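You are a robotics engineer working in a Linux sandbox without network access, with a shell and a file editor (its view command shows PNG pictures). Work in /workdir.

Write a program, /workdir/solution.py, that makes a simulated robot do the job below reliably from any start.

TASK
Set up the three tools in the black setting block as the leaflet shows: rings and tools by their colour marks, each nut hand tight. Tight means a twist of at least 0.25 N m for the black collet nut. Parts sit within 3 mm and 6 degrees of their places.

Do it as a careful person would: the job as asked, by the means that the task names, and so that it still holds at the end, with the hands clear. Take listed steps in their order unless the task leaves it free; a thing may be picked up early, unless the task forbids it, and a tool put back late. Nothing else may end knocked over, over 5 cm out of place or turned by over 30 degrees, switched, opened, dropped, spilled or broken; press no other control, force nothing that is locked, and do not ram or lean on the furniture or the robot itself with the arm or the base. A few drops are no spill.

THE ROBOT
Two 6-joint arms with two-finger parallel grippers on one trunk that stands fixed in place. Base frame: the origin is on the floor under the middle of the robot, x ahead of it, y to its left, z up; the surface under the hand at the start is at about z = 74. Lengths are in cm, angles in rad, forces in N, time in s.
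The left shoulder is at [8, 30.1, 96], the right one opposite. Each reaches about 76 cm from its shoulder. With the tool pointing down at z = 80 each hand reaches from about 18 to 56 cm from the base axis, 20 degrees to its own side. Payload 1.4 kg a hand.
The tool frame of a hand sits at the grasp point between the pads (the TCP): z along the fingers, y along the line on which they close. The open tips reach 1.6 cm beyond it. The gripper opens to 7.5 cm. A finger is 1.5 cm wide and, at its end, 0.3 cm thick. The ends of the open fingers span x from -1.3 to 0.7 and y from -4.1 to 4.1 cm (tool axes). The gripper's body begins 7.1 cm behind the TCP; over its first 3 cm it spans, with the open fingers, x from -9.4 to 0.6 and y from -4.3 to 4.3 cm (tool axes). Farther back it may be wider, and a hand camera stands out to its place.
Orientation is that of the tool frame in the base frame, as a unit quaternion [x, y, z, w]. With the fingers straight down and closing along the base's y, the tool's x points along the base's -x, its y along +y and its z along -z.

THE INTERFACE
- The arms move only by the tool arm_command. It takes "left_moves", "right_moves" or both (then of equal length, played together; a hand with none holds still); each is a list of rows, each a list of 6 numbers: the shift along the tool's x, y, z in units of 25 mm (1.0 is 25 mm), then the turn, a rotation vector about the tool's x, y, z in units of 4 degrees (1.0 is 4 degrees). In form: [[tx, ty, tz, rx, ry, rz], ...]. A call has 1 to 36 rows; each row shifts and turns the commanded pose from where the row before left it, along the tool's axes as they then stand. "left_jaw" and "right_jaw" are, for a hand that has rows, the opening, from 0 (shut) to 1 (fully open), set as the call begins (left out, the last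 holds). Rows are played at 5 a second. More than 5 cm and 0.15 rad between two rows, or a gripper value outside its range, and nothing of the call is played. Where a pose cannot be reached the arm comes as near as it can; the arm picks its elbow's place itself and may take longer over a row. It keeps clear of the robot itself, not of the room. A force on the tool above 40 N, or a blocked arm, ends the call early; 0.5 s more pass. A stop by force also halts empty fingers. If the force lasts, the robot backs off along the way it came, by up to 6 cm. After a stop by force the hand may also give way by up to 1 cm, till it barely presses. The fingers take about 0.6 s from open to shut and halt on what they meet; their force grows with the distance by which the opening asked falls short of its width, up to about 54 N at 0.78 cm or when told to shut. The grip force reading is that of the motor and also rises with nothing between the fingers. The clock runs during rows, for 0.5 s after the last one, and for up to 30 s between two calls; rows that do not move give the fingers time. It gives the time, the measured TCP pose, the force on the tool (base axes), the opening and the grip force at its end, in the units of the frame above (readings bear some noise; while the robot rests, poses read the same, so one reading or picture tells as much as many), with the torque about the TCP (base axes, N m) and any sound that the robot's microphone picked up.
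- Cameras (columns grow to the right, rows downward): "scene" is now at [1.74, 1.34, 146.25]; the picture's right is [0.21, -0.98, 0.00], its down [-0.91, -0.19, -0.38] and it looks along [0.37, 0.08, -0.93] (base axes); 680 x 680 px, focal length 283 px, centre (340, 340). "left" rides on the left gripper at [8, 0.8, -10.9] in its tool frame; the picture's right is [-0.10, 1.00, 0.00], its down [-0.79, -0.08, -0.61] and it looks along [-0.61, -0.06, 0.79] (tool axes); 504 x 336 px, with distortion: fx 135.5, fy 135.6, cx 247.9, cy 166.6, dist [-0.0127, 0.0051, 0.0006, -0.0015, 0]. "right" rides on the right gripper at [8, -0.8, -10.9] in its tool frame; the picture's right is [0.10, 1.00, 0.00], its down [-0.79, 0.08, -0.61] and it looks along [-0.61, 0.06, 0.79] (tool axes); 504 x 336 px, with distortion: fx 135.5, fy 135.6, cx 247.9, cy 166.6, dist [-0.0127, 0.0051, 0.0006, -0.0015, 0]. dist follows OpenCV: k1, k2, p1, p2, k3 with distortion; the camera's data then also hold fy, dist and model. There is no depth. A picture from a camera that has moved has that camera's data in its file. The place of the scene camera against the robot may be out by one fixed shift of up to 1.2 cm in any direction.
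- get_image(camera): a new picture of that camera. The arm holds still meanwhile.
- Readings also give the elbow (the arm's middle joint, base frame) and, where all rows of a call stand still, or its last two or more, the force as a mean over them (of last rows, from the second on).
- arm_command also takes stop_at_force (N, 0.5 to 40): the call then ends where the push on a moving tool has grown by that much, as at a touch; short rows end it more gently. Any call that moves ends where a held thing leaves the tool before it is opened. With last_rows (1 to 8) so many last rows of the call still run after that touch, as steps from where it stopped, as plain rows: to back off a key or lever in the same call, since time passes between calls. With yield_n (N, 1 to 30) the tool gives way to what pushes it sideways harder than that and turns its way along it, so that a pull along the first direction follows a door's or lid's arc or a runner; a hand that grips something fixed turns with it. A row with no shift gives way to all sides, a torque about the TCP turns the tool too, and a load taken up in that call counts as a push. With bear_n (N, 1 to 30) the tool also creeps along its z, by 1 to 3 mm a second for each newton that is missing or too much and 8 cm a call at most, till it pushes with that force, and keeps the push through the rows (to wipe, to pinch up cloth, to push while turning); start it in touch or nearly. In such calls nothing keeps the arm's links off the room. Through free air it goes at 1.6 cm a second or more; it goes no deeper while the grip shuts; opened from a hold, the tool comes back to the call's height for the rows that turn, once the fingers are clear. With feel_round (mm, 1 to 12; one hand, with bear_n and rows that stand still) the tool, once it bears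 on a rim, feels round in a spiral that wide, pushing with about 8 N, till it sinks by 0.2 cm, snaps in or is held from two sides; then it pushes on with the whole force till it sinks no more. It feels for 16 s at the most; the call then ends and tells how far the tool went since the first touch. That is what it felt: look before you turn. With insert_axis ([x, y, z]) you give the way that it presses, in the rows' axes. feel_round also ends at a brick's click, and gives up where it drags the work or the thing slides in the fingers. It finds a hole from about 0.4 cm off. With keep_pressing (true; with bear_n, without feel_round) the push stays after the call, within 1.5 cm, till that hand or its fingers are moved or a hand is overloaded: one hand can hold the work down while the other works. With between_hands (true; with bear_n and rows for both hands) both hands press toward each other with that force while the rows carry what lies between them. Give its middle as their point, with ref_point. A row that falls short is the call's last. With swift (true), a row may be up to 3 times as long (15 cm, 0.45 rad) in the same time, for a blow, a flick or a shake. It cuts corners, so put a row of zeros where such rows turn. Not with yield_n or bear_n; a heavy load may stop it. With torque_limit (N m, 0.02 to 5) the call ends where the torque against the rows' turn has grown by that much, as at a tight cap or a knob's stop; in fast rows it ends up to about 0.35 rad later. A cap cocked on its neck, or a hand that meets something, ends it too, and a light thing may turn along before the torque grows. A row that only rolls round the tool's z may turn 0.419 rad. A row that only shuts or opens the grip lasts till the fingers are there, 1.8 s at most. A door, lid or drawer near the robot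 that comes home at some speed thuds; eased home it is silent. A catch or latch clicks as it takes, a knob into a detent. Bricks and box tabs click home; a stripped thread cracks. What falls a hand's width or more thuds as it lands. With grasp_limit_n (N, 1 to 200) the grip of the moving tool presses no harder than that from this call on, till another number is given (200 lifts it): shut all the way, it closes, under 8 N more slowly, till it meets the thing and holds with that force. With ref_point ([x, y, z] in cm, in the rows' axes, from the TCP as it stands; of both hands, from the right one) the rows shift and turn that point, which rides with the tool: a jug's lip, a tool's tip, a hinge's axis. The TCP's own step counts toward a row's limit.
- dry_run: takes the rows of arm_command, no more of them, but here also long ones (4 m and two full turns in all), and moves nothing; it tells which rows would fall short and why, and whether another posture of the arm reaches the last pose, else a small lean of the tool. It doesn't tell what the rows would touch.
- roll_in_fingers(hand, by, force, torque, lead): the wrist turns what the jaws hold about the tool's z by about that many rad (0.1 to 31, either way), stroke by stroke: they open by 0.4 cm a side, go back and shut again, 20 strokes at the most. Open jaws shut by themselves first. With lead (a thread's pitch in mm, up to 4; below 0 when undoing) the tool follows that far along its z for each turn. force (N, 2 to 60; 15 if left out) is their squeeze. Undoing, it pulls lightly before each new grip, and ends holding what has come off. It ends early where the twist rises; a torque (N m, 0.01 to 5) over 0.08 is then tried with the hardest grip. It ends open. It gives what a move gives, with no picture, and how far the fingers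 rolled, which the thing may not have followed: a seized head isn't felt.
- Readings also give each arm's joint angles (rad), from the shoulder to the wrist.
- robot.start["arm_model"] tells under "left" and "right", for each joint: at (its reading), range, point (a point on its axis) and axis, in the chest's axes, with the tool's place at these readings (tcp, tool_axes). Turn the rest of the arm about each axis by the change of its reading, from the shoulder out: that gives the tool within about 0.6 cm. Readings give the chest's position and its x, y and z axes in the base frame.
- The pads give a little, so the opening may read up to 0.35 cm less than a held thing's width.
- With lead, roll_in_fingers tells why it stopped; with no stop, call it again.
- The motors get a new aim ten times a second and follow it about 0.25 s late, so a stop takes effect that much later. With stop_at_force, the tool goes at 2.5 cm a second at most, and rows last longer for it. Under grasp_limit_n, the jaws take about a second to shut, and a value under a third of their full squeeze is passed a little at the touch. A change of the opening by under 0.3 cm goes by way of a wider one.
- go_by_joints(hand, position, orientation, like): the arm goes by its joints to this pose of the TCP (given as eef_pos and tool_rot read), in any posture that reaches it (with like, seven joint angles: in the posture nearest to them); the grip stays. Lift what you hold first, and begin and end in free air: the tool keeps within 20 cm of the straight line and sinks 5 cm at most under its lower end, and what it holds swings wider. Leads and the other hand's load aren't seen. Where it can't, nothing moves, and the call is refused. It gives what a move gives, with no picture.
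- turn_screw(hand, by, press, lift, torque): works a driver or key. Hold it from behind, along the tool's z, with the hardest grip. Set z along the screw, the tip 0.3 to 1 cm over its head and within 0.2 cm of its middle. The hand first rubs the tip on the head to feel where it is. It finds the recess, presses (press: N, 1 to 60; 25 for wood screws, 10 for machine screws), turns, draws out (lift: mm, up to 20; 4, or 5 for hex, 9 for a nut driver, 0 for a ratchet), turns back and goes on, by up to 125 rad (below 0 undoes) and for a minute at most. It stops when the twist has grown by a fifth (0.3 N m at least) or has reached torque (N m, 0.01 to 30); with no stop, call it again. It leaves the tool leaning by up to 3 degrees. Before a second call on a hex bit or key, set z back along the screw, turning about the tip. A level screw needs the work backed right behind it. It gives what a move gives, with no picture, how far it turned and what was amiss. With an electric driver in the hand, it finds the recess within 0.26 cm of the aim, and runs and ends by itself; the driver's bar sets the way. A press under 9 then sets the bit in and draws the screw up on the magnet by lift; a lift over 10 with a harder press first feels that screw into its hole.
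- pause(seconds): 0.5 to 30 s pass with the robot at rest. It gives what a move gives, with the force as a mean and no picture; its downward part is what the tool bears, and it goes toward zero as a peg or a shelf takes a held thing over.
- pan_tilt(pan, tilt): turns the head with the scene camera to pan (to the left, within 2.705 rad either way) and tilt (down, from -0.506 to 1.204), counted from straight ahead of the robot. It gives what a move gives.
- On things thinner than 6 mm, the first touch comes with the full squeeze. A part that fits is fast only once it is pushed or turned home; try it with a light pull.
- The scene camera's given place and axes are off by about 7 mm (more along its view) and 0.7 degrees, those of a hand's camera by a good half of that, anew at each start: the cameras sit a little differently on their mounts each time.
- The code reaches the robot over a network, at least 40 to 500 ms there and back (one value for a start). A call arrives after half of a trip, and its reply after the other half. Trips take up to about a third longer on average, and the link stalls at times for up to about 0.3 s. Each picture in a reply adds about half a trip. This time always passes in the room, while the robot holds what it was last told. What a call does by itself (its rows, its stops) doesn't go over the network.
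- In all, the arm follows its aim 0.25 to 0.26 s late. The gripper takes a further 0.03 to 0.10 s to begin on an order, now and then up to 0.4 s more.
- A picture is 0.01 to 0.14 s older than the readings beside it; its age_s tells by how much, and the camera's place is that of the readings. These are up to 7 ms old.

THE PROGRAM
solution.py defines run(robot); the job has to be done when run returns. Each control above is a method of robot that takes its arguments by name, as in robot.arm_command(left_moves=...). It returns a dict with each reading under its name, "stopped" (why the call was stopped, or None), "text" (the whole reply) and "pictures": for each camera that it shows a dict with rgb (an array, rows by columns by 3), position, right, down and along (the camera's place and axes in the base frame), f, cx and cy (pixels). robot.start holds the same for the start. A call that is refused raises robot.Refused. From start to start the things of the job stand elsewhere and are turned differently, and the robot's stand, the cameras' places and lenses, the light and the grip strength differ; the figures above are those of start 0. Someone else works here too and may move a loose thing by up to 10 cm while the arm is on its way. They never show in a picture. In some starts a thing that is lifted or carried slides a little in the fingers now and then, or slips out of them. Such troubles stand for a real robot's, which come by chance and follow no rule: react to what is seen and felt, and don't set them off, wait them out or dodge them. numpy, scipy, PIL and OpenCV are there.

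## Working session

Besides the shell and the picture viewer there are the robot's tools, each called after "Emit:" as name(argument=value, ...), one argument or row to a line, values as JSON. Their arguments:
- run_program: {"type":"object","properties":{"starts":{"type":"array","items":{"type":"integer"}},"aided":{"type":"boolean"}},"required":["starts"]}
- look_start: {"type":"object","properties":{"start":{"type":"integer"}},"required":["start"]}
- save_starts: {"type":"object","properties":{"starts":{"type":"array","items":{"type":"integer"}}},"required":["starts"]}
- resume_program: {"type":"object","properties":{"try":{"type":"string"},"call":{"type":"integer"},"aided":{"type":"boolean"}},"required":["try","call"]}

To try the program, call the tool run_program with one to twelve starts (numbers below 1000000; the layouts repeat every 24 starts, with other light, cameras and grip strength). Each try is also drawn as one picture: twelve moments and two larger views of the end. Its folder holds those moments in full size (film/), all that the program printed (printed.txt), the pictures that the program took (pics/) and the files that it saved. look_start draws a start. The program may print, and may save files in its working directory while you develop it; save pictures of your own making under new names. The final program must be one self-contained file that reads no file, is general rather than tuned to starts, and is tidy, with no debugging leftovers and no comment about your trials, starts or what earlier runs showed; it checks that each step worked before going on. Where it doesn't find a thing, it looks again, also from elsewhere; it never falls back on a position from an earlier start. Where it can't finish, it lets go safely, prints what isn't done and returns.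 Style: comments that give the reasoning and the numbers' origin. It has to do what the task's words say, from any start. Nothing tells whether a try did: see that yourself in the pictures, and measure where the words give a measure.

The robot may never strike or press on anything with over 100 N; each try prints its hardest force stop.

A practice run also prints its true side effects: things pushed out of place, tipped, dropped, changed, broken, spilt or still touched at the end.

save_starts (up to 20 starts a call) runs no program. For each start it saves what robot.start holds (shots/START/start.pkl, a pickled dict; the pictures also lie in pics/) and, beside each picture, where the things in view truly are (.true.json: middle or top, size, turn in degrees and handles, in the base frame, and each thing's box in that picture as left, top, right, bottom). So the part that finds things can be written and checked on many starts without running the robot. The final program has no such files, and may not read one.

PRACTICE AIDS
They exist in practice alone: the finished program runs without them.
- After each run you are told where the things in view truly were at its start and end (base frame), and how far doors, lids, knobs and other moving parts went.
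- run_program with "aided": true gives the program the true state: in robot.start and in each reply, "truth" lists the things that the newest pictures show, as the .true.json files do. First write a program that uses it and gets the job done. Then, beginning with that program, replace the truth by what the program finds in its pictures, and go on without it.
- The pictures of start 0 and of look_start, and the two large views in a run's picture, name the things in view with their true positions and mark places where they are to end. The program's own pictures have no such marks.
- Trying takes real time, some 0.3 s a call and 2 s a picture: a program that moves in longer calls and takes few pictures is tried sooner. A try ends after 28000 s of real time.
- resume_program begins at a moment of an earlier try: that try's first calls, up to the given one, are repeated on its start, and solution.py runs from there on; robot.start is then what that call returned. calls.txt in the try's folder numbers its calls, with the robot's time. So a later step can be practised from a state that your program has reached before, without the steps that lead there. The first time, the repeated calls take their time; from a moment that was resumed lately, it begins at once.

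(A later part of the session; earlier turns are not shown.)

```bash
cd /workdir && cat src/b_see.py src/c_arm.py
```

```text
# ---------------------------------------------------------------------------------------------
# Pictures, and fitting outlines to their edges

WOOD = np.array([1.24, 1.0, 0.74], np.float32)   # every picture is balanced to give the bench this colour
DARK, BRIGHT = (-1, -1, -1), (1, 1, 1)


def sample(image, uv):
    """The image's channels at these pixels."""
    flat = np.clip(uv, -9.0, 999.0).astype(np.float32).reshape(-1, 2)
    n, width = len(flat), 1000                                          # remap takes maps of limited size only
    grid = np.concatenate([flat, np.zeros((width - n % width, 2), np.float32)]).reshape(-1, width, 2)
    out = cv2.remap(image, grid, None, cv2.INTER_LINEAR, borderMode=cv2.BORDER_REPLICATE)
    return out.reshape(-1, image.shape[2])[:n].reshape(uv.shape[:-1] + image.shape[2:])


class Shot:
    """One picture with its camera. `C` is the camera's pose (axes: right, down, along)."""

    def __init__(self, picture):
        self.C = pose(np.array([picture[k] for k in ("right", "down", "along")]).T, picture["position"])
        self.focal = np.array([picture["f"], picture.get("fy", picture["f"])])
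        self.centre = np.array([picture["cx"], picture["cy"]]) - 0.5    # pixel middles lie at whole numbers
        self.dist = picture.get("dist")
        self.image = cv2.GaussianBlur(np.asarray(picture["rgb"], np.float32), (0, 0), 0.6)
        self.clear = np.ones(self.image.shape[:2], bool)                # False where the robot hides the room
        self.softened, self.materials = {}, None

    def hide(self, pieces):
        """Mask convex pieces that stand between the camera and the room."""
        mask = np.zeros(self.clear.shape, np.uint8)
        for P in pieces:
            if ((P - self.C[:3, 3]) @ self.C[:3, 2] > 0.3).all():
                cv2.fillConvexPoly(mask, cv2.convexHull(np.clip(self.project(P), -2000, 2000).astype(np.int32)), 1)
        self.clear = self.clear & (cv2.dilate(mask, np.ones((5, 5))) == 0)

    def balance(self):
        """Take out the camera's brightness and colour cast, by the wood that fills most of the bench."""
        x, y = np.meshgrid(np.arange(28.0, 76.0, 1.5), np.arange(-60.0, 60.0, 1.5))
        P = np.c_[x.ravel(), y.ravel(), np.full(x.size, TABLE)]
        rgb = self.sample(self.project(P[self.sees(P)])) if self.sees(P).any() else np.zeros((0, 3))
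        wood = rgb[(rgb[:, 0] > 1.25 * rgb[:, 2]) & (rgb[:, 0] < 2.6 * rgb[:, 2]) & (rgb[:, 1] > 25)]
        level = np.median(wood, axis=0) if len(wood) > 30 else self.image.mean() * WOOD
        self.image *= (WOOD / level).astype(np.float32)

    def project(self, P, C=None):
        C = self.C if C is None else C
        X = (np.asarray(P, float) - C[:3, 3]) @ C[:3, :3]
        z = np.maximum(X[..., 2], 1e-2)
        x, y = X[..., 0] / z, X[..., 1] / z
        if self.dist is not None:
            k1, k2, p1, p2 = self.dist[:4]
            r2 = np.minimum(x * x + y * y, 6.0)
            g = 1 + k1 * r2 + k2 * r2 * r2
            x, y = (x * g + 2 * p1 * x * y + p2 * (r2 + 2 * np.minimum(x * x, 6.0)),
                    y * g + 2 * p2 * x * y + p1 * (r2 + 2 * np.minimum(y * y, 6.0)))
        return np.stack([x, y], axis=-1) * self.focal + self.centre

    def open_at(self, uv, margin=3):
        h, w = self.clear.shape
        u, v = uv[..., 0], uv[..., 1]
        inside = (u > margin) & (u < w - 1 - margin) & (v > margin) & (v < h - 1 - margin)
        return inside & self.clear[np.clip(v, 0, h - 1).astype(int), np.clip(u, 0, w - 1).astype(int)]

    def sees(self, P, C=None):
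        C = self.C if C is None else C
        return self.open_at(self.project(P, C)) & ((P - C[:3, 3]) @ C[:3, 2] > 1.0)

    def sample(self, uv, blur=0):
        if blur and blur not in self.softened:
            self.softened[blur] = cv2.GaussianBlur(self.image, (0, 0), blur)
        return sample(self.softened[blur] if blur else self.image, uv)


class Outline:
    """Points on the edges of a model, each with the edge's direction, the way out of the thing, and
    the colour by which the thing differs from what lies beyond (zero: either way round)."""

    def __init__(self):
        self.P, self.along, self.out, self.step = (np.zeros((0, 3)) for _ in range(4))

    def add(self, P, along, out, step):
        step = np.asarray(step, float)
        step = step / np.maximum(np.linalg.norm(step, axis=-1, keepdims=True), 1e-9)
        for name, value in zip(("P", "along", "out", "step"), (P, along, out, step)):
            setattr(self, name, np.vstack([getattr(self, name), np.broadcast_to(value, np.shape(P))]))

    def line(self, a, b, n, out, step):
        a, b = np.array(a, float), np.array(b, float)
        share = 0.07 + 0.86 * (np.arange(n) + 0.5) / n                  # corners are blurred: keep off them
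        self.add(a + np.outer(share, b - a), (b - a) / np.linalg.norm(b - a), out, step)

    def keep(self, mask):
        self.P, self.along, self.out, self.step = self.P[mask], self.along[mask], self.out[mask], self.step[mask]
        return self

    def placed(self, T):
        other = Outline()
        other.add(apply(T, self.P), self.along @ T[:3, :3].T, self.out @ T[:3, :3].T, self.step)
        return other

    def drawn(self, shot, C=None):
        """Pixel, outward normal and visibility of each point."""
        uv = shot.project(self.P, C)
        t = shot.project(self.P + 0.05 * self.along, C) - uv
        normal = t[:, ::-1] * [-1, 1] / (np.linalg.norm(t, axis=1, keepdims=True) + 1e-9)
        outward = ((shot.project(self.P + 0.05 * self.out, C) - uv) * normal).sum(axis=1)
        return uv, normal * np.where(outward < 0, -1, 1)[:, None], shot.sees(self.P, C)

    def contrast(self, difference):
        """How well colour differences across the edges (points on the first axis) agree with the model."""
        step = self.step.reshape((len(self.P),) + (1,) * (difference.ndim - 2) + (3,))
        return np.where(step.any(axis=-1), (difference * step).sum(axis=-1), np.linalg.norm(difference, axis=-1))

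    def match(self, shot, C, reach):
        """The strongest fitting edge within `reach` px across each point: indices, pixels, normals."""
        uv, normal, ok = self.drawn(shot, C)
        offsets = np.arange(-reach - 1, reach + 1.01, 0.5)
        across = uv[:, None] + offsets[:, None] * normal[:, None]
        side = 0.8 * (normal[:, ::-1] * [-1, 1])[:, None]
        profile = (shot.sample(across - side) + shot.sample(across) + shot.sample(across + side)) / 3
        g, offsets = self.contrast(profile[:, :-2] - profile[:, 2:]), offsets[1:-1]
        best = np.argmax((g * (1 - 0.3 * (offsets / reach) ** 2))[:, 1:-1], axis=1) + 1
        a, b, c = (g[np.arange(len(g)), best + k] for k in (-1, 0, 1))
        shift = offsets[best] + 0.25 * (a - c) / np.minimum(a - 2 * b + c, -1e-6)
        ok &= (b > 0.03) & (b >= a) & (b >= c)                          # 0.03 is about twice the grain
        return np.nonzero(ok)[0], (uv + shift[:, None] * normal)[ok], normal[ok]


def robust_fit(residuals, x, mean, information, scale, sigma=0.7, rounds=3):
    """Gauss-Newton on pixel residuals with Cauchy weights and a Gaussian prior. Neighbouring edge points
    err together, so `sigma` is set well above the 0.25 px by which they scatter."""
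    for _ in range(rounds):
        r = residuals(x)
        J = np.array([(residuals(x + 1e-4 * e) - r) / 1e-4 for e in np.eye(len(x))]).T
        weight = 1 / (1 + (r / scale) ** 2) / sigma ** 2
        H = J.T @ (J * weight[:, None]) + information
        x = x - np.linalg.solve(H, J.T @ (weight * r) + information @ (x - mean))
    return x, np.linalg.inv(H), residuals(x)


def fit_camera(shot, outline, C0, covariance):
    """Fit a camera's pose to an outline, from the belief C0 with that covariance.
    Returns the nudge, its covariance, and the share of the visible points that lie on an edge."""
    information = np.linalg.inv(covariance)
    uv, normal, visible = outline.drawn(shot, C0)
    if visible.sum() < 12:
        return np.zeros(6), covariance, 0.0

    def refine(x, reaches):
        for reach in reaches:
            index, found, n = outline.match(shot, nudged(C0, x), reach)
            x, cov, r = robust_fit(
                lambda v: ((shot.project(outline.P[index], nudged(C0, v)) - found) * n).sum(axis=1),
                x, np.zeros(6), information, reach / 4)
        return x, cov, (np.abs(r) < 0.8).sum() / max(shot.sees(outline.P, nudged(C0, x)).sum(), 12)

    draws = np.random.default_rng(0).standard_normal((1500, 6)) @ np.linalg.cholesky(covariance).T
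    spread = np.mean([np.median(np.abs(shot.project(outline.P[visible], nudged(C0, x)) - uv[visible]))
                      for x in draws[:10]])
    if spread < 1.0:
        return refine(np.zeros(6), (4, 2, 2))
    # Too unsure for a local search: score poses drawn from the belief on a blurred picture first.
    scores = []
    for x in draws:
        p = shot.project(outline.P, nudged(C0, x))
        g = outline.contrast(shot.sample(p - 2.5 * normal, 2.0) - shot.sample(p + 2.5 * normal, 2.0))
        scores.append(np.clip(g, -0.2, 0.2)[shot.open_at(p)].sum())
    starts = [np.zeros(6)] + list(draws[np.argsort(scores)[-5:]])
    return max((refine(x, (7, 4, 3, 2, 2)) for x in starts), key=lambda fit: fit[2])


# The setting block and the bench round it, measured in hand-camera pictures. Origin: on the bench
# under the middle bore. The block is bolted down with its length along y, the red place on the left.
COLOURS = ("red", "yellow", "green")
BORE_Y = {"red": 10.0, "yellow": 0.0, "green": -10.0}
BLOCK_TOP = 4.0
PAINT = {"red": (0.85, 0.35, 0.35), "yellow": (0.75, 0.65, 0.1), "green": (0.3, 0.85, 0.4)}


def ring_of(n):
    angle = np.linspace(0, 2 * np.pi, n, endpoint=False)
    return np.c_[np.cos(angle), np.sin(angle), np.zeros(n)]


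def bench_outline(origin, eye, empty=COLOURS):
    """The fixed edges that a camera at `eye` can see; `empty` names the bores that hold nothing."""
    x, y, z = eye - origin
    o = Outline()
    for colour, m in BORE_Y.items():
        if x < -6.0:
            for s in (1, -1):
                o.line((-4.13, m + 2.57 * s, 1.2), (-4.13, m + 2.57 * s, 3.66), 4, s * EY, PAINT[colour])
            for h, s in ((1.2, -1), (3.66, 1)):
                o.line((-4.13, m - 2.57, h), (-4.13, m + 2.57, h), 7, s * EZ, PAINT[colour])
        if colour in empty:
            u = ring_of(20)
            u = u[np.abs(u[:, 0]) < 0.75]                               # the rest lies behind the lugs
            o.add(2.37 * u + (0, m, BLOCK_TOP), np.cross(EZ, u), u, DARK)
    if x < 3.9:
        for a, b in ((-14, -12), (-7.5, -2.5), (2.5, 7.5), (12, 14)):
            o.line((3.91, a, 4.04), (3.91, b, 4.04), 4, EX + EZ, DARK)
    if x < -4.8:
        o.line((-4.81, -16.4, 0), (-4.81, 16.4, 0), 30, -EX - EZ, DARK)
    for s in (1, -1):
        if y * s > 16.4:
            o.line((-4.8, 16.41 * s, 0), (4.8, 16.41 * s, 0), 8, s * EY, DARK)
        if 14.5 - y * s > 0.9 * (z - BLOCK_TOP):
            o.line((-0.8, 14.48 * s, 4.04), (3.9, 14.48 * s, 4.04), 6, s * EY + EZ, DARK)
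        for tape in (40.89, -40.99):                                    # the yellow tapes, 1.9 cm wide
            o.line((-22, tape + 0.96 * s, 0), (30, tape + 0.96 * s, 0), 24, s * EY, (0.1, 0.25, -1))
    if x > -23.5:
        o.line((-24.54, -70, 0), (-24.54, 70, 0), 50, -EX, (1, 0.5, -0.3))   # the bench's front edge
    return o.placed(pose(p=origin))


def leaflet_outline():
    """The leaflet, from the middle of its lower edge: 42 cm wide, it rises 26.5 cm over a depth of 14.6."""
    o = Outline()
    o.line((0, -21, 0.1), (0, 21, 0.1), 30, -EX - EZ, (0.2, 0.5, 1))
    o.line((14.6, -21, 26.5), (14.6, 21, 26.5), 20, EX + EZ, (1, 1, 0.3))
    for s in (1, -1):
        o.line((0, 21 * s, 0.1), (14.6, 21 * s, 26.5), 24, s * EY, BRIGHT)
    return o


def slide(outline, shots, middle, reach, turns=(0.0,)):
    """Where on the bench an outline fits best, within `reach` (x, y) of a point."""
    shifts = np.mgrid[-reach[0]:reach[0]:0.6, -reach[1]:reach[1]:0.6, 0:1].reshape(3, -1).T
    scores = np.zeros((len(turns), len(shifts)))
    for k, turn in enumerate(turns):
        placed = outline.placed(pose(about(2, turn), middle))
        for shot in shots:
            uv, across = shot.project(placed.P[:, None] + shifts), 2.0 * placed.drawn(shot)[1][:, None]
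            g = placed.contrast(shot.sample(uv - across, 1.5) - shot.sample(uv + across, 1.5))
            scores[k] += (np.clip(g, -0.2, 0.2) * shot.open_at(uv)).sum(axis=0)
    k, best = np.unravel_index(np.argmax(scores), scores.shape)
    return pose(about(2, turns[k]), middle + shifts[best])


def find_block(shot):
    """Where the block's origin lies, by sliding the bench's outline over the scene picture."""
    middle = np.array([55.0, 0.0, TABLE])
    return slide(bench_outline(np.zeros(3), shot.C[:3, 3] - middle), [shot], middle, (20, 40))[:3, 3]


# ---------------------------------------------------------------------------------------------
# The hands

OPEN = 7.5
# Edges of the left hand as its camera sees them (the right hand is the mirror image), triangulated at
# several openings: which finger (0: the motor behind them), two ends, the way out along y, points.
# A finger's y counts outward from its pad.
HAND_EDGES = ((-1, (0.58, 0.28, 1.20), (0.56, 0.60, -0.51), 1, 6), (-1, (0.59, 0.63, -1.07), (0.59, 2.17, -4.73), 1, 14),
              (1, (0.56, 0.31, 1.22), (0.57, 0.61, -0.48), 1, 6), (1, (0.57, 0.67, -1.06), (0.57, 1.83, -3.84), 1, 10),
              (-1, (-1.18, 0.0, 0.84), (-3.73, 0.12, -2.12), -1, 14), (1, (-1.15, 0.0, 0.84), (-3.64, 0.14, -2.02), -1, 14),
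              (0, (-3.70, 2.65, -10.06), (-3.76, 2.72, -13.51), 1, 8), (0, (-3.76, -2.75, -10.09), (-3.73, -2.75, -13.52), -1, 8))
# A finger's sections from the tip back: z, how far it reaches along -x, its thickness. Its front is at x = 0.6.
FINGER = ((1.6, 0.9, 0.3), (0.4, 1.55, 0.45), (-0.8, 2.6, 0.7), (-2.0, 3.65, 1.1), (-3.3, 4.8, 1.65),
          (-4.6, 9.4, 2.2), (-6.0, 9.4, 2.9))


def hand_outline(hand, opening):
    outline = Outline()
    for finger, a, b, out, n in HAND_EDGES:
        mirror, slide = np.array([1, (finger or 1) * SIDE[hand], 1]), abs(finger) * opening / 2 * EY
        outline.line((a + slide) * mirror, (b + slide) * mirror, n, out * EY * mirror, DARK)
    return outline


def hand_pieces(opening):
    """Corners of the convex pieces of a hand that its own camera sees, in tool axes."""
    pieces = [np.array([(x, s * (opening / 2 + y), z) for z, back, thick in FINGER[k:k + 2]
                        for x in (0.6, -back) for y in (0, thick)])
              for s in (1, -1) for k in range(len(FINGER) - 1)]
    for (x0, x1), half, (z0, z1) in (((-1.0, 0.6), 4.0, (-7.1, -5.8)), ((-9.4, 0.0), 4.4, (-8.5, -7.0)),
                                     ((-7.0, -2.5), 2.8, (-15.5, -8.5))):
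        pieces.append(np.array([(x, y, z) for x in (x0, x1) for y in (-half, half) for z in (z0, z1)]))
    return pieces


def hand_balls(hand, opening):
    """Balls (x, y, z, radius) that enclose a hand and its wrist. Those behind the fingers are 0.5 cm oversize."""
    z, back, thick = np.array(FINGER)[::-1].T
    balls = [(9.0, 0.8 * SIDE[hand], -12.2, 2.5), (-CRANK, 0, -12.0, 4.3), (-CRANK, 0, -HAND, 5.5), (-CRANK, 0, -20.0, 5.5)]
    balls += [(x, 0, -12.5, 1.7) for x in (1.0, 3.5, 6.0)]
    balls += [(x, y, -7.4, 2.1) for x in (-8.0, -CRANK, -0.8) for y in (-3, 0, 3)]
    for level in np.arange(1.35, -6.0, -0.7):
        reach, radius = np.interp(level, z, back), max(np.interp(level, z, thick) / 2, 0.25)
        balls += [(x, s * (opening / 2 + radius), level, radius) for s in (1, -1)
                  for x in np.linspace(0.6 - radius, radius - reach, int(reach / (radius + 0.6)) + 2)]
    return np.array(balls)


# ---------------------------------------------------------------------------------------------
# What an arm's readings truly mean

# Unknowns of one arm and their spread: six joint offsets, the backlash of six joints, and a turn and
# shift each of the shoulder and of the tool. The shoulder's shift takes up the scene camera's error too.
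ARM_SPREAD = np.r_[[0.035] * 6, [0.002] * 6, [0.02] * 3, [1.5] * 3, [0.01] * 3, [0.2] * 3]
# What these leave unexplained is about 0.2 degrees and 0.7 mm at the tool, and changes with the posture.
LOCAL_SPREAD = np.r_[[0.0035] * 3, [0.07] * 3]
# Friction lets each joint rest this far behind its command (rad), measured by stepping to and fro.
PLAY = np.radians([0.25, 0.75, 0.7, 0.5, 0.45, 0.4])
STIFFNESS = np.array([80.0, 80.0, 80.0, 10.0, 10.0, 10.0])             # N m per rad, from the sag under a chuck


def lever(point):
    """Carries a small turn and shift (see `nudged`) to a place that lies `point` away."""
    A = np.eye(6)
    A[3:, :3] = np.cross(np.eye(3), point).T
    return A


def between(A, B, step, turn):
    """Poses on the straight way from A (left out) to B."""
    d = difference(B, A)
    n = int(max(np.linalg.norm(d[3:]) / step, np.linalg.norm(d[:3]) / turn)) + 1
    return [nudged(A, d * k / n) for k in range(1, n + 1)]


def reading(reply, hand):
    return pose(Rotation.from_quat(reply[hand + "_tool_rot"]).as_matrix(), reply[hand + "_eef_pos"])


class Arm:
    def __init__(self, hand, start):
        self.hand = hand
        self.shoulder = pose(p=SHOULDER[hand])
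        self.aim = reading(start, hand)
        self.mount = inv(self.aim) @ Shot(start["pictures"][hand]).C
        self.theta, self.covariance = np.zeros(24), np.diag(ARM_SPREAD ** 2)
        self.sightings = []
        self.way = np.zeros(6)                # -1 to 1: the way each joint last moved
        self.bias, self.play = np.zeros(6), PLAY.copy()
        self.force, self.exerted = np.zeros(3), np.zeros(3)             # asked of the hand, and so far ramped up
        self.part, self.hold = None, None     # what the hand holds, and its pose in tool axes
        self.widths = None                    # the least and the most that it can measure between the pads
        self.taken = None                     # the pose and place that it came from, and the tool's pose there
        self.failed = []                      # tool poses at which a grasp has come to nothing
        self.read(start)
        self.wanted, self.local, self.local_q = self.q, np.zeros(6), self.q

    def read(self, reply):
        self.q = np.delete(reply[self.hand + "_joint angles"], 2)       # the third reading is always zero
        self.opening = reply[self.hand + "_opening"]

    def holds(self, margin):
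        return self.widths[0] - margin < self.opening < self.widths[1] + margin

    def stretch(self, q, force):
        """How far each joint's spring is stretched when the hand exerts this force."""
        points, axes, T = chain(self.hand, q)
        return np.cross(axes, T[:3, 3] - points) @ force / 100 / STIFFNESS

    def target(self, way):
        """The pose to command for the wanted readings. Each joint is led by its sag, by its play in this way,
        and by the stretch that gives the force asked of the hand."""
        lead = self.bias + self.play * way + self.stretch(self.wanted, self.exerted)
        return forward(self.hand, np.clip(self.wanted + lead, Q_LOW, Q_HIGH))

    def commands(self, route):
        """Commanded poses, from the present one on, for as much of a route as one call holds. That much is
        taken off the route."""
        poses = [self.aim]
        while route and len(poses) < 33:
            self.way = np.clip(self.way + (route[0] - self.wanted) / 0.0015, -1, 1)
            self.exerted = self.exerted + np.clip(self.force - self.exerted, -2.0, 2.0)    # 2 N a row is gentle
            self.wanted = route.pop(0)
            poses += between(poses[-1], self.target(self.way), 4.8, 0.145)      # just within a row's limits
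        return poses

    def route(self, poses):
        """The readings for a list of true poses."""
        route, way, last = [], self.way, self.wanted
        for T in poses:
            q = self.joints(T, way)
            if not (np.all(q > Q_LOW) and np.all(q < Q_HIGH)):
                raise Trouble("a pose lies beyond the %s arm's reach" % self.hand)
            way = np.clip(way + (q - last) / 0.0015, -1, 1)
            last = self.joints(T, way)
            route.append(q if np.isnan(last).any() else last)
            last = route[-1]
        return route

    def feel_friction(self):
        """After a move in free air, put what each joint fell short down to its sag and its play."""
        short = (self.wanted - self.q) * (np.abs(self.way) > 0.99)
        self.bias = np.clip(self.bias + 0.75 * short, -0.045, 0.045)
        self.play = np.clip(self.play + 0.15 * short * self.way, 0.4 * PLAY, 2 * PLAY)
        self.wanted = self.q

    def ends(self, theta):
        base = self.shoulder @ pose(rot(theta[12:15]), theta[15:18]) @ inv(self.shoulder)
        return base, pose(rot(theta[18:21]), theta[21:24])

    def model(self, q, way, theta):
        """The tool's true pose by the model, and how it changes with the unknowns."""
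        points, axes, T = chain(self.hand, q + theta[:6] + theta[6:12] * way)
        base, tool = self.ends(theta)
        T, points, axes = base @ T @ tool, apply(base, points), axes @ base[:3, :3].T
        joints = np.hstack([axes, np.cross(axes, T[:3, 3] - points)]).T
        return T, np.hstack([joints, joints * way, lever(T[:3, 3] - points[0]), np.kron(np.eye(2), T[:3, :3])])

    def local_at(self, q):
        """The last picture's leftover error holds for postures within about 0.4 rad of its own."""
        return self.local * np.exp(-np.sum((q - self.local_q) ** 2) / 0.4 ** 2)

    def true(self, q=None):
        q = self.q if q is None else q
        return nudged(self.model(q, self.way, self.theta)[0], self.local_at(q))

    def roughly(self, q):
        """True poses for a stack of readings, to within 2 mm."""
        base, tool = self.ends(self.theta)
        return base @ forward(self.hand, q + self.theta[:6]) @ tool

    def joints(self, T, way=0.0):
        """The readings at which the tool truly stands at T; NaN beyond the arm's length."""
        base, tool = self.ends(self.theta)
        offsets = self.theta[:6] + self.theta[6:12] * way
        q = inverse(self.hand, inv(base) @ T @ inv(tool)) - offsets
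        if T.ndim == 2 and not np.isnan(q).any():
            q = inverse(self.hand, inv(base) @ nudged(T, -self.local_at(q)) @ inv(tool)) - offsets
        return q

    def camera(self):
        """The belief about the camera's pose, and its covariance."""
        J, T = self.model(self.q, self.way, self.theta)[1], self.true()
        A = lever(T[:3, :3] @ self.mount[:3, 3])
        return T @ self.mount, A @ (J @ self.covariance @ J.T + np.diag((1.5 * LOCAL_SPREAD) ** 2)) @ A.T

    def learn(self, C, covariance):
        """Take in a measured camera pose, and fit the unknowns anew to all that has been measured."""
        T = C @ inv(self.mount)
        A = lever(T[:3, 3] - C[:3, 3])
        local = np.diag(LOCAL_SPREAD ** 2)
        self.sightings = self.sightings[:8] + self.sightings[8:][-50:]  # the first ones span the whole bench
        self.sightings.append((self.q, self.way.copy(), T, np.linalg.inv(A @ covariance @ A.T + local)))
        for _ in range(2):
            H, g = np.diag(ARM_SPREAD ** -2.0), -self.theta / ARM_SPREAD ** 2
            for k, (q, way, seen, information) in enumerate(self.sightings):
                predicted, J = self.model(q, way, self.theta)
                r = difference(seen, predicted)
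                weight = 1 / (1 + r @ information @ r / 30) if len(self.sightings) > 8 else 1.0
                H += weight * J.T @ information @ J
                g += weight * J.T @ information @ r
            self.covariance = np.linalg.inv(H)
            self.theta = self.theta + self.covariance @ g
        left_over = difference(T, self.model(self.q, self.way, self.theta)[0])
        self.local, self.local_q = local @ self.sightings[-1][3] @ left_over, self.q
```

```bash
cd /workdir && cat src/d_parts.py
```

```text
# ---------------------------------------------------------------------------------------------
# The parts

MATERIALS = ("mirror", "grey", "dark", "gold") + COLOURS + ("wood",)
NOTHING = -1


def materials(shot):
    """How much each pixel looks like each material, 0 to 1. The bounds lie between the values that the
    surfaces show in balanced pictures: wood has a redness of 0.2 and a blueness of -0.28, steel 0.07 and -0.03.
    Upright steel mirrors the bench and has no look of its own."""
    def ramp(x, none, full):
        return np.clip((x - none) / (full - none), 0, 1)

    if shot.materials is None:
        rgb = np.log(shot.image + 0.06)
        light, red, blue = rgb.mean(axis=-1), rgb[..., 0] - rgb[..., 1], rgb[..., 2] - rgb[..., 1]
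        warm = ramp(abs(red - 0.23), 0.3, 0.15)
        shot.materials = np.stack([
            np.zeros_like(light),
            ramp(abs(blue), 0.22, 0.09) * ramp(abs(red - 0.07), 0.25, 0.12) * ramp(light, -1.0, -0.5),
            ramp(light, -0.3, -1.0) * ramp(abs(red - 0.12), 0.45, 0.3) * ramp(abs(blue + 0.15), 0.55, 0.35),
            ramp(blue, -0.35, -0.6) * warm,
            ramp(red, 0.35, 0.7) * ramp(blue, -0.7, -0.4),
            ramp(blue, -0.45, -0.8) * warm,
            ramp(red, 0.0, -0.35) * ramp(blue, 0.0, -0.2),
            ramp(abs(blue + 0.3), 0.17, 0.09) * ramp(abs(red - 0.2), 0.12, 0.06) * ramp(light, -1.1, -0.7)], axis=-1)
    return shot.materials


class Shape:
    """A turned part. Its profile runs from the foot up the outside and down the bore, as (radius,
    height, material up to the next corner); it was measured in close pictures. `tip` is how far above
    the foot the fingertips end, `seat` the foot's height over the bench in its place, and `gates`
    the heights at which it may catch on the way there. `lying` is for a part that has toppled: the height
    of its foot's middle, the tilt of its axis, and how far from the foot its widest part can be gripped.
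    `sure` is the evidence from which it counts as seen: between what it gives and what other things give."""

    FINE = 0.025

    def __init__(self, name, step, profile, width, tip, seat, gates, lying, sure,
                 weight=0.5, squeeze=40, colour=None, flats=np.inf):
        self.name, self.step, self.colour, self.flats, self.sure = name, step, colour, flats, sure
        self.width, self.tip, self.seat, self.gates, self.lying = width, tip, seat, gates, lying
        self.weight, self.squeeze = weight, squeeze                     # N
        self.corners = np.array([corner[:2] for corner in profile])
        self.material = np.array([MATERIALS.index(corner[2]) for corner in profile] + [NOTHING])
        self.radius, self.height = self.corners.max(axis=0)
        self.opening = width + 2.0
        self.slim = self.height > 6 * width                             # these stand only in the tool stand
        self.hover = max(self.height - tip + 1.5, 3.5)                  # from this far up the fingers clear its top
        # The part's axis crosses the pads 0.7 cm from their ends, or 1.1 cm where the part is big enough.
        self.pad = np.array([-0.1, 0, 0.9 if self.height < 5 else 0.5])
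        self.tips = np.array([(x, 0, z) for z, back, _ in FINGER[:3] for x in (0.6, -back)]) - self.pad
        self.sides = list(zip(self.corners, np.roll(self.corners, -1, axis=0)))
        self.normals = unit(np.array([(b[1] - a[1], a[0] - b[0]) for a, b in self.sides]))
        # The section as a picture: each cell inside holds the number of the nearest side.
        grid = np.stack(np.meshgrid(np.arange(0, self.radius + 0.1, self.FINE),
                                    np.arange(0, self.height + 0.1, self.FINE)), axis=-1)
        inside = cv2.fillPoly(np.zeros(grid.shape[:2], np.uint8), [np.round(self.corners / self.FINE).astype(np.int32)], 1)
        away = [np.linalg.norm(a + np.clip((grid - a) @ (b - a) / np.sum((b - a) ** 2), 0.02, 0.98)[..., None] * (b - a)
                               - grid, axis=-1) + 9 * (a[0] == b[0] == 0) for a, b in self.sides]
        self.section = np.where(inside, np.argmin(away, axis=0), NOTHING)
        self.skin = np.vstack([self.circle(*(a + (b - a) * share), 0.35) for a, b in self.sides
                               for share in np.linspace(0, 1, int(np.linalg.norm(b - a) / 0.5) + 1, endpoint=False)])

    def grasp(self, heading, lean):
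        """The tool's pose in the axes of the standing part."""
        R = attitude(heading, lean)
        return pose(R, np.multiply.outer(self.tip - (R[..., 2, :] @ self.tips.T).min(axis=-1), EZ) - R @ self.pad)

    def side_grasp(self, R):
        """The tool's pose in the axes of the lying part, given its axes there. The fingertips end on the bench at most."""
        height, tilt, waist = self.lying
        up = about(1, np.radians(tilt))[2]
        lowest = height + waist * up[2] + (up @ R @ self.tips.T).min(axis=-1)
        return pose(R, waist * EZ - R @ self.pad + np.multiply.outer(np.maximum(0.05 - lowest, 0), up))

    def circle(self, r, z, spacing):
        P = r * ring_of(int(2 * np.pi * r / spacing) + 1) + z * EZ
        P[:, 1] = np.clip(P[:, 1], -self.flats, self.flats)
        return P

    def side_at(self, P):
        """The side nearest to each point that lies inside the part."""
        rows, columns = self.section.shape
        r = np.minimum(np.hypot(P[..., 0], P[..., 1]) / self.FINE + 0.5, columns - 1).astype(int)
        z = np.clip(P[..., 2] / self.FINE + 0.5, -1, rows - 1)
        side, across = np.where(z < 0, NOTHING, self.section[z.astype(int), r]), np.abs(P[..., 1]) - self.flats
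        return np.where(across > 0, NOTHING, np.where(across > -0.06, np.minimum(side, 0), side))   # flats are as side 0

    def first_hit(self, eye, up, P):
        """Follow the rays from the eye through the points: the material that each meets, and how far past its point."""
        ray, reach = unit(P - eye), np.hypot(self.radius, self.height / 2)
        depth = ((self.height / 2 * EZ - P) * ray).sum(axis=1)[:, None] + np.arange(-reach, reach, 0.06)
        sides = self.side_at((P[:, None] + depth[..., None] * ray[:, None]).astype(np.float32))
        rows, first = np.arange(len(P)), np.argmax(sides != NOTHING, axis=1)
        side, depth = sides[rows, first], depth[rows, first]
        return self.shown(side, P + depth[:, None] * ray, eye, up), np.where(side == NOTHING, np.inf, depth)

    def shown(self, sides, P, eye, up):
        """The material that these sides show at the points P. Steel that has toppled looks grey only
        where it mirrors the room above."""
        material = self.material[sides]
        if abs(up[2]) > 0.7:
            return material
        normal = self.normals[sides][..., :1] * unit(P * (1, 1, 0)) + self.normals[sides][..., 1:] * EZ
        view = unit(eye - P)
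        facing = (normal * view).sum(axis=-1)
        return np.where((material == 0) | (material == 1), 2 * facing * (normal @ up) > view @ up, material)

    def edges(self, eye, up):
        """Points and directions of all rims and limbs, and of the bands of light on toppled steel."""
        for side, ((r0, z0), (r1, z1)) in enumerate(self.sides):
            if r0 > 0.45:
                P = self.circle(r0, z0, 0.3)
                yield P, np.roll(P, -1, axis=0) - np.roll(P, 1, axis=0)
            if z1 - z0 < 0.45:
                continue
            cosine = (r0 + (r1 - r0) * (eye[2] - z0) / (z1 - z0)) / np.hypot(*eye[:2])
            ways = [about(2, np.arctan2(eye[1], eye[0]) + turn * np.arccos(cosine))[:, 0] for turn in (1, -1) if abs(cosine) < 1]
            round_about = ring_of(120)
            looks = self.shown(np.full(120, side), (r0 + r1) / 2 * round_about + (z0 + z1) / 2 * EZ, eye, up)
            for u in ways + list(round_about[looks != np.roll(looks, 1)]):
                if max(r0, r1) * abs(u[1]) < self.flats:
                    share = np.arange(0.15, z1 - z0 - 0.1, 0.25) / (z1 - z0)
                    yield (np.outer(r0 + (r1 - r0) * share, u) + np.outer(z0 + (z1 - z0) * share, EZ),
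                           np.tile((r1 - r0) * u + (z1 - z0) * EZ, (len(share), 1)))

    def outline(self, T, shot):
        """The edges that the picture shows of the part at pose T, with the materials on their two sides."""
        eye, up = apply(inv(T), shot.C[:3, 3]), T[2, :3]
        P, along = map(np.vstack, zip(*self.edges(eye, up)))
        out = unit(np.cross(along, P - eye))
        (a, depth_a), (b, depth_b) = self.first_hit(eye, up, P - 0.1 * out), self.first_hit(eye, up, P + 0.1 * out)
        swap = (depth_b < depth_a) & ((a == NOTHING) | (b != 0)) | (a == 0) & (b != NOTHING)
        a, b, out[swap] = np.where(swap, b, a), np.where(swap, a, b), -out[swap]
        ok = (a != b) & (np.minimum(depth_a, depth_b) > -0.7) & shot.sees(apply(T, P))
        outline = Outline()
        outline.add(P[ok], unit(along[ok]), out[ok], (0, 0, 0))
        return outline.placed(T), np.maximum(np.c_[a, b][ok], 0)


def tool(name, colour, head, width, lying):
    shank = [(0, 0, "mirror"), (0.58, 0, "mirror"), (0.58, 4.05, colour)]
    return Shape(name, "tool", shank + head, width, 5.5, 8.4, (11.8,), lying + (6.7,), 0.27, colour=colour)


SHAPES = [
    Shape("collet chuck", "chuck",
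          [(0, 0, "mirror"), (2.2, 0, "mirror"), (2.3, 3.2, "mirror"), (3.12, 3.2, "mirror"), (3.15, 5.75, "grey"),
           (2.0, 5.8, "mirror"), (2.0, 8.1, "grey"), (1.57, 8.1, "grey"), (1.55, 9.75, "grey"), (1.22, 9.78, "dark"),
           (0.9, 7.4, "dark"), (0, 7.4, "dark")], 4.0, 6.05, 1.0, (4.0,), (2.9, 90, 4.5), 0.16, 6.6, 200, flats=2.65),
    Shape("spring collet", "collet",
          [(0.55, 0, "mirror"), (0.9, 0, "mirror"), (1.25, 2.5, "mirror"), (1.2, 3.1, "grey"), (1.05, 3.4, "grey"),
           (0.58, 3.35, "dark")], 2.5, 2.05, 8.4, (10.8,), (0.85, 82, 2.9), 0.38),
    Shape("collet nut", "nut",
          [(1.6, 0, "dark"), (2.1, 0, "dark"), (2.1, 1.8, "dark"), (1.95, 1.85, "dark"), (1.87, 2.3, "dark"),
           (0.9, 2.3, "dark"), (0.9, 1.8, "dark"), (1.6, 1.8, "dark")], 4.2, 0.45, 10.75, (11.8,), (2.1, 90, 1.2), 0.31, 1.0),
    tool("twist drill", "red", [(0.58, 5.55, "gold"), (0.48, 11.1, "gold"), (0, 11.4, "gold")], 1.2, (0.58, 90)),
    tool("countersink", "yellow", [(0.58, 5.7, "dark"), (1.2, 6.1, "dark"), (1.25, 7.2, "dark"), (0, 8.5, "dark")],
         2.5, (0.55, 83)),
    tool("edge finder", "green", [(0.58, 5.65, "dark"), (0.85, 5.7, "dark"), (0.85, 8.6, "dark"), (0.2, 8.8, "mirror"),
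                                  (0.2, 10.4, "mirror"), (0.4, 10.8, "mirror"), (0, 11.2, "mirror")], 1.7, (0.55, 87)),
] + [Shape(c + " ring", "ring", [(2.1, 0, c), (2.65, 0, c), (2.6, 1.36, c), (2.12, 1.4, c)],
           5.3, 0.2, 6.8, (10.8, 9.1), (2.65, 90, 0.7), 0.33, 0.1, 35, c) for c in COLOURS]
CHUCK, COLLET, NUT = SHAPES[:3]
STEPS = ("chuck", "ring", "collet", "nut", "tool")                       # the leaflet's order


def evidence(shape, T, shots, nudges=np.zeros((1, 6))):
    """For each small move of the part about its middle: how well the two sides of its outline show the
    materials that they should (-1 to 1). Also the weight of what is in view."""
    middle, total, weight = apply(T, shape.height / 2 * EZ), np.zeros(len(nudges)), 0.0
    for shot in shots:
        sharpness = shot.focal[0] / np.linalg.norm(middle - shot.C[:3, 3])          # px per cm
        if sharpness < 2.5:
            continue
        outline, sides = shape.outline(T, shot)
        outline, sides = outline.keep(sides[:, 0] > 0), sides[sides[:, 0] > 0]
        if not len(sides):
            continue
        across = max(1.1, 0.16 * sharpness) * outline.drawn(shot)[1][:, None]
        uv = shot.project(outline.P[:, None] + nudges[:, 3:] + np.cross(nudges[:, :3], (outline.P - middle)[:, None]))
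        step = sample(materials(shot), uv - across) - sample(materials(shot), uv + across)
        rows = np.arange(len(sides))
        g = (step[rows, :, sides[:, 0]] - step[rows, :, sides[:, 1]]) / (1 + (sides[:, 1:] > 0))
        total, weight = total + min(sharpness, 8) * g.sum(axis=0), weight + min(sharpness, 8) * len(g)
    return total / max(weight, 60.0), weight


def moved(shape, T, x):
    """The pose after a turn x[:3] about the part's middle and a shift x[3:]."""
    half = pose(p=shape.height / 2 * EZ)
    return nudged(T @ half, x) @ inv(half)


def search(shape, T, shots, spread, rounds=(1.0, 0.35)):
    """The best of poses drawn round T, in narrowing rounds. The columns of `spread` are the ways the pose may be off."""
    draws = np.random.default_rng(1).uniform(-1.7, 1.7, (300, spread.shape[1]))
    draws[0] = 0
    for scale in rounds:
        nudges = scale * draws @ spread.T
        scores = evidence(shape, T, shots, nudges)[0]
        T = moved(shape, T, nudges[np.argmax(scores)])
    return T, scores.max()


def fit_part(shape, T, shots, spread, reaches=(3, 2, 2)):
    """Fit the outline to the pictures' edges. Returns the pose and the share of the points that lie on an edge."""
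    x, information, share = np.zeros(spread.shape[1]), np.eye(spread.shape[1]), 0.0
    for reach in reaches:
        at, seen, count = moved(shape, T, spread @ x), [], 0
        for shot in shots:
            outline = shape.outline(at, shot)[0]
            if len(outline.P):
                index, found, normal = outline.match(shot, shot.C, reach)
                seen.append((shot, apply(inv(at), outline.P[index]), found, normal))
                count += len(outline.P)
        if count < 10:
            return T, 0.0
        x, _, r = robust_fit(lambda v: np.concatenate([
            ((shot.project(apply(moved(shape, T, spread @ v), P)) - found) * normal).sum(axis=1)
            for shot, P, found, normal in seen]), x, np.zeros(len(x)), information, reach / 3, sigma=1.5)
        share = (np.abs(r) < 1.0).sum() / count
    return moved(shape, T, spread @ x), share


def freedom(**ways):
    """A `spread` from named ways in the base frame: turns rx, ry, rz (rad) and shifts x, y, z (cm)."""
    return np.array([size * np.eye(6)[("rx", "ry", "rz", "x", "y", "z").index(way)] for way, size in ways.items()]).T


def lies(T):
    return abs(T[2, 2]) < 0.7


def settled(shape, T, shots, doubt):
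    """A resting part's pose, fitted from a guess that is off by about `doubt` (cm), and the evidence
    for it, counted so that 1 is enough."""
    ways = dict(x=doubt, y=doubt, rz=0.3 * doubt) if lies(T) else dict(x=doubt, y=doubt)
    T, score = search(shape, T, shots, freedom(**ways))
    if score > 0.7 * shape.sure:
        if shape is CHUCK and not lies(T):
            turns = spun(T, np.radians(np.arange(-90, 90, 10)))
            T, ways["rz"] = max(turns, key=lambda U: evidence(shape, U, shots)[0][0]), 0.3
        T, share = fit_part(shape, T, shots, 0.6 * freedom(**ways))
        score = max(score, evidence(shape, T, shots)[0][0])
        if lies(T):                           # only the finer edges tell its head from its foot
            return T, (score + share) / 2 / max(shape.sure, 0.3)
    return T, score / shape.sure


def standing(shape, seat, shots):
    """How high a part stands over its seat, and the evidence that it is there at all."""
    T, score = search(shape, raised(seat, 1.0), shots, freedom(x=0.06, y=0.06, z=1.2), (1.0, 0.3))
    T = fit_part(shape, T, shots, freedom(x=0.05, y=0.05, z=0.3))[0]
    return T[2, 3] - seat[2, 3], max(score, evidence(shape, T, shots)[0][0])


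def centred(hold):
    """A pose in tool axes as the closed pads leave it: the part's axis lies midway between them."""
    axis = hold[:3, 2] * (1, 0, 1)
    return pose(rot(np.cross(hold[:3, 2], axis / np.linalg.norm(axis))) @ hold[:3, :3], hold[:3, 3] * (1, 0, 1))


def in_hand(shape, T, hold, shot):
    """A held part's pose in tool axes, and the evidence for it. One picture can't tell lower from nearer, but
    between the pads a part only slides the way its weight pulls."""
    slides = np.outer(np.arange(0.4, 0.5 + 0.3 * shape.height, 0.1), np.r_[0, 0, 0, -EZ])
    slid = moved(shape, T @ hold, slides[np.argmax(evidence(shape, T @ hold, [shot], slides)[0])])
    spread = np.array([np.r_[0, 0, 0, 0.04 * np.cross(EZ, T[:3, 1])], np.r_[0, 0, 0, 0.2 * EZ], np.r_[0.015 * T[:3, 1], 0, 0, 0]]).T
    fits = [fit_part(shape, U, [shot], spread) for U in (T @ hold, slid)]
    scores = [evidence(shape, U, [shot])[0][0] + share for U, share in fits]
    best = int(scores[1] > max(scores[0] + 0.35, 0.9))                  # a slide has to show clearly
    in_hand.scores = scores
    return inv(T) @ fits[best][0], scores[best]
```

```bash
cd /workdir && cat src/e_bench.py
```

```text
# ---------------------------------------------------------------------------------------------
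# What stands on the bench

class Part:
    def __init__(self, shape, T):
        self.shape, self.T = shape, T
        self.place, self.home = None, False   # the colour of the place where it sits, and whether right down
        self.turned, self.tight = 0.0, False  # of a nut

    def sit(self, place, seat, height):
        """Pictures give the height to about 0.25 cm; parts that catch on the way stand 0.9 cm high or more."""
        self.place, self.home = place, height < 0.55
        self.T = seat if self.home else raised(seat, height)

    @property
    def middle(self):
        return apply(self.T, self.shape.height / 2 * EZ)

    @property
    def done(self):
        return self.home and self.shape.colour in (None, self.place)


class Volume:
    """What the pictures show at each point of the space over the bench: the mean look of each material, and
    whether any of them sees bare wood through the point."""

    X, Y, Z, STEP = np.arange(21.0, 88.0, 0.5), np.arange(-72.0, 72.0, 0.5), np.arange(0.5, 12.0, 1.0), 0.5

    def __init__(self, shots):
        self.shots = shots
        P = np.stack(np.meshgrid(self.X, self.Y, TABLE + self.Z, indexing="ij"), axis=-1).astype(np.float32)
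        total, count = np.zeros(P.shape[:3] + (len(MATERIALS),), np.float32), np.zeros(P.shape[:3], np.float32)
        bare = np.zeros(P.shape[:3], np.float32)
        for shot in shots:
            sharpness = shot.focal[0] / np.linalg.norm(P - shot.C[:3, 3], axis=-1)
            near = (sharpness > 2.3) & ((P - shot.C[:3, 3]) @ shot.C[:3, 2] > 1.0)
            uv = shot.project(P[near])
            weight, look = shot.open_at(uv) * sharpness[near], sample(materials(shot), uv)
            total[near] += weight[:, None] * look
            count[near] += weight
            bare[near] = np.maximum(bare[near], look[:, -1] * (weight > 0))
        self.look = np.ascontiguousarray((total / np.maximum(count, 1.0)[..., None]).transpose(3, 2, 0, 1))
        self.covered = (count[..., 0] > 0) & ((bare[..., 0] < 0.5) | (self.look[-1, 0] < 0.2))

    def response(self, shape, rest):
        """For each place on the bench, how much more the part's surfaces show there than round about."""
        material, depth = shape.first_hit(apply(inv(rest), (-25, 0, TABLE + 60)), rest[2, :3], shape.skin)
        P, material = apply(rest, shape.skin[abs(depth) < 0.15]), material[abs(depth) < 0.15]
        total, kinds = 0.0, {kind for kind in material[material > 0] if np.mean(material == kind) > 0.08 * lies(rest)}
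        for kind in kinds:
            level = np.clip(P[material == kind, 2] - TABLE, 0, len(self.Z) - 1).astype(int)
            cell = np.round(P[material == kind, :2] / self.STEP).astype(int) + 16
            for z in set(level):
                kernel = np.zeros((33, 33), np.float32)
                np.add.at(kernel, tuple(cell[level == z].T), 1 / len(level) / len(kinds))
                total = total + cv2.filter2D(self.look[kind, z], -1, kernel)
        return total - cv2.GaussianBlur(total, (0, 0), 4.0)

    def proposals(self, shape, rests):
        """Poses at which the part may rest in one of these ways, the likeliest first."""
        responses = np.array([self.response(shape, rest) for rest in rests])
        best = responses.max(axis=0)
        peaks = np.argwhere((best == cv2.dilate(best, np.ones((7, 7)))) & (best > 0.03))
        return [shifted(rests[np.argmax(responses[:, i, j])], (self.X[i], self.Y[j], 0))
                for i, j in sorted(peaks, key=lambda peak: -best[tuple(peak)])]

    def nearest(self, point):
        """The five pictures that show this point best."""
        return sorted((shot for shot in self.shots if shot.sees(point[None])[0]),
                      key=lambda shot: np.linalg.norm(point - shot.C[:3, 3]) / shot.focal[0])[:5]


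def rests(shape, toppled):
    """Poses over the origin in which the part can rest on the bench."""
    if not toppled:
        return [pose(p=(TABLE + 0.5 * shape.slim) * EZ)]                # the tool stand's holes have a floor
    height, tilt, _ = shape.lying
    turned = attitude(np.radians(np.arange(0, 360, 22.5)), np.radians(180 - tilt))
    return [pose(R, (TABLE + height) * EZ - shape.height / 2 * R[:, 2] * (1, 1, 0)) for R in turned]


CELL, CORNER = 0.4, np.array([10.0, -85.0])
GRID = np.mgrid[CORNER[0]:95:CELL, CORNER[1]:85:CELL, 0:1][..., 0].transpose(1, 2, 0)


def cells(P):
    index = np.clip(np.round((P[..., :2] - CORNER) / CELL), 0, np.subtract(GRID.shape[:2], 1)).astype(int)
    return index[..., 0], index[..., 1]


class Space:
    """Distances from what stands on the bench, given its heights: one plan view for each level."""

    LEVELS = np.r_[0:7:0.5, 7:21:1.0, 21:28:2.0].astype(np.float32)

    def __init__(self, height):
        self.away = CELL * np.dstack([cv2.distanceTransform(np.uint8(height <= low), cv2.DIST_L2, 5).clip(0, 99)
                                      for low in self.LEVELS[:-1]])

    def gap(self, T, balls):
        """The least clearance of these balls at each tool pose. Fingers may come 1 cm nearer to the bare bench."""
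        P = apply(T, balls[:, :3]).astype(np.float32)
        z = P[..., 2] - TABLE
        squares = self.away[cells(P)] ** 2 + np.maximum(z[..., None] - self.LEVELS[1:], 0) ** 2
        return (np.minimum(np.sqrt(squares.min(axis=-1)), z + (balls[:, 3] < 0.9)) - balls[:, 3]).min(axis=-1)


class Bench:
    def __init__(self, origin):
        self.origin, self.parts = origin, []
        self.fixed, self.clutter, self.first_clutter = None, None, None  # heights, as plan views

    def seat(self, shape, colour):
        """A part's pose in its place. The chuck's flats face the lugs, which stand ahead of and behind the bore."""
        return pose(about(2, np.pi / 2), self.origin + (0, BORE_Y[colour], shape.seat))

    def stack(self, colour):
        return sorted((part for part in self.parts if part.place == colour), key=lambda part: STEPS.index(part.shape.step))

    def has(self, step, colour):
        return any(part.shape.step == step and part.done for part in self.stack(colour))

    def outline(self, eye):
        return bench_outline(self.origin, eye, [colour for colour in COLOURS if not self.stack(colour)])

    def furniture(self, shots):
        """Heights of the block, the leaflet, the leaflets of the work places on either side, and the robot's trunk."""
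        def sheet(depth):
            return np.clip(depth * 26.5 / 14.6 + 0.5, 0, 26.5)

        leaflet = slide(leaflet_outline(), shots, self.origin + (11, 0, 0), (7, 12), np.radians(np.arange(-7.5, 8, 2.5)))
        x, y, _ = np.moveaxis(GRID - self.origin, -1, 0)
        depth, across, _ = np.moveaxis(apply(inv(leaflet), GRID), -1, 0)
        block, lugs = (abs(x) < 4.1) & (abs(y) < 14.5), (abs(x) > 2.4) & (abs((y + 5) % 10 - 5) < 1.9)
        return np.max([1.5 * ((abs(x) < 4.9) & (abs(y) < 16.5)), block * (4.0 + 1.4 * lugs),
                       sheet(depth) * (abs(across) < 21.2) * (depth < 19.5), sheet(x - 12) * (abs(y) > 54),
                       30.0 * (GRID[..., 0] < 14.5) * (abs(GRID[..., 1]) < 22)], axis=0)

    def heights(self, parts):
        height = np.zeros(GRID.shape[:2], np.float32)
        for part in parts:
            P = apply(part.T, part.shape.skin)
            np.maximum.at(height, cells(P), P[:, 2] - TABLE)
        return cv2.morphologyEx(height, cv2.MORPH_CLOSE, np.ones((3, 3)))

    def space(self, without=(), built=False):
        """The room without these parts; `built`: as it will be once the chucks have their nuts on."""
        parts = [part for part in self.parts if part not in without]
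        parts += [Part(shape, self.seat(shape, colour)) for shape in (CHUCK, NUT) for colour in COLOURS if built]
        return Space(np.max([self.fixed, self.clutter, self.heights(parts)], axis=0))

    def candidates(self, volume, shape, toppled):
        """The proposals in free places at which a part's outline fits, each with a rating. Parts rate 1.4 or
        more; the tapes and what lies beyond them give the best false fits, and are rated down."""
        taken, found = np.maximum(self.fixed, self.heights(self.parts)), []
        taken = taken if toppled else cv2.dilate(taken, np.ones((3, 3)))
        if self.first_clutter is not None:    # the neighbours' things, and the stand, which may hold tools
            taken += cv2.dilate(np.uint8(self.first_clutter > 3), np.ones((7, 7))) + toppled * self.first_clutter
        for T in volume.proposals(shape, rests(shape, toppled)):
            middle = apply(T, shape.height / 2 * EZ)
            if taken[cells(middle)] or not -24.5 < middle[0] - self.origin[0] < 33:
                continue
            ways_round = [T, moved(shape, T, np.r_[np.pi * EZ, 0, 0, 0])] if toppled else [T]
            found.append(max((settled(shape, U, volume.nearest(middle), 0.45) for U in ways_round), key=lambda fit: fit[1]))
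            enough = sum(score > 1.15 for _, score in found) >= self.lacking(shape)
            if len(found) >= (3 + 2 * self.lacking(shape) if enough else 30):
                break
        return [(score - 0.5 * (abs(T[1, 3] - self.origin[1]) > 37.5) - 0.3 * toppled, T) for T, score in found if score > 1]

    def adopt(self, shape, candidates, least):
        """Take the best of these for the lacking parts of a shape, where no other part is."""
        for rating, T in sorted(candidates, key=lambda candidate: -candidate[0]):
            new = Part(shape, T)
            if rating > least and self.lacking(shape) and not any(
                    np.linalg.norm((new.middle - part.middle)[:2]) < 0.6 * (shape.radius + part.shape.radius) for part in self.parts):
                self.parts.append(new)

    def find_seated(self, volume, shape):
        """Look for a part on top of the places that are ready for it."""
        for colour in COLOURS:
            seat = self.seat(shape, colour)
            if self.lacking(shape) and len(self.stack(colour)) == STEPS.index(shape.step):
                height, score = standing(shape, seat, volume.nearest(apply(seat, shape.height / 2 * EZ)))
                if score > max(0.8 * shape.sure, 0.22):
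                    self.parts.append(Part(shape, seat))
                    self.parts[-1].sit(colour, seat, height)

    def lacking(self, shape):
        return (1 if shape.colour else 3) - sum(part.shape is shape for part in self.parts)

    def take_in(self, shots):
        """Find all loose parts anew, and whatever else lies about."""
        if self.fixed is None:
            self.fixed = self.furniture(shots[::2])
        volume = Volume(shots)
        self.parts = [part for part in self.parts if part.place]
        first, shapes, standing_ones = self.first_clutter is None, sorted(SHAPES, key=lambda s: -s.height * s.radius), {}
        for shape in filter(self.lacking, shapes):
            standing_ones[shape] = self.candidates(volume, shape, toppled=False)
            self.adopt(shape, standing_ones[shape], 0.0 if first else 1.25)
        for shape in filter(self.lacking, shapes):                      # in the course of the work, parts may topple
            self.find_seated(volume, shape)
            if self.lacking(shape) and not first:
                self.adopt(shape, standing_ones[shape] + self.candidates(volume, shape, toppled=True), 0.0)
        self.clutter = self.unexplained(volume)
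        self.first_clutter = self.clutter if first else self.first_clutter

    def unexplained(self, volume):
        """The heights of whatever else hides the wood. Between the tapes the tool stand, 3 cm high, is the
        tallest; the neighbouring work places have parts of up to 6.2 cm."""
        at = (GRID[..., :2] - (volume.X[0], volume.Y[0]))[..., ::-1] / volume.STEP
        covered = cv2.remap(np.uint8(volume.covered), at.astype(np.float32), None, cv2.INTER_NEAREST) > 0
        known = np.maximum(self.fixed, self.heights(part for part in self.parts if lies(part.T) or not part.shape.slim))
        x, y, _ = np.moveaxis(GRID - self.origin, -1, 0)
        covered &= (cv2.dilate(known, np.ones((5, 5))) == 0) & (abs(abs(y) - 41) > 1.5) & (x > -23)
        return cv2.morphologyEx(np.uint8(covered), cv2.MORPH_OPEN, np.ones((2, 2))) * np.where(abs(y) < 41, 3.0, 6.5)
```

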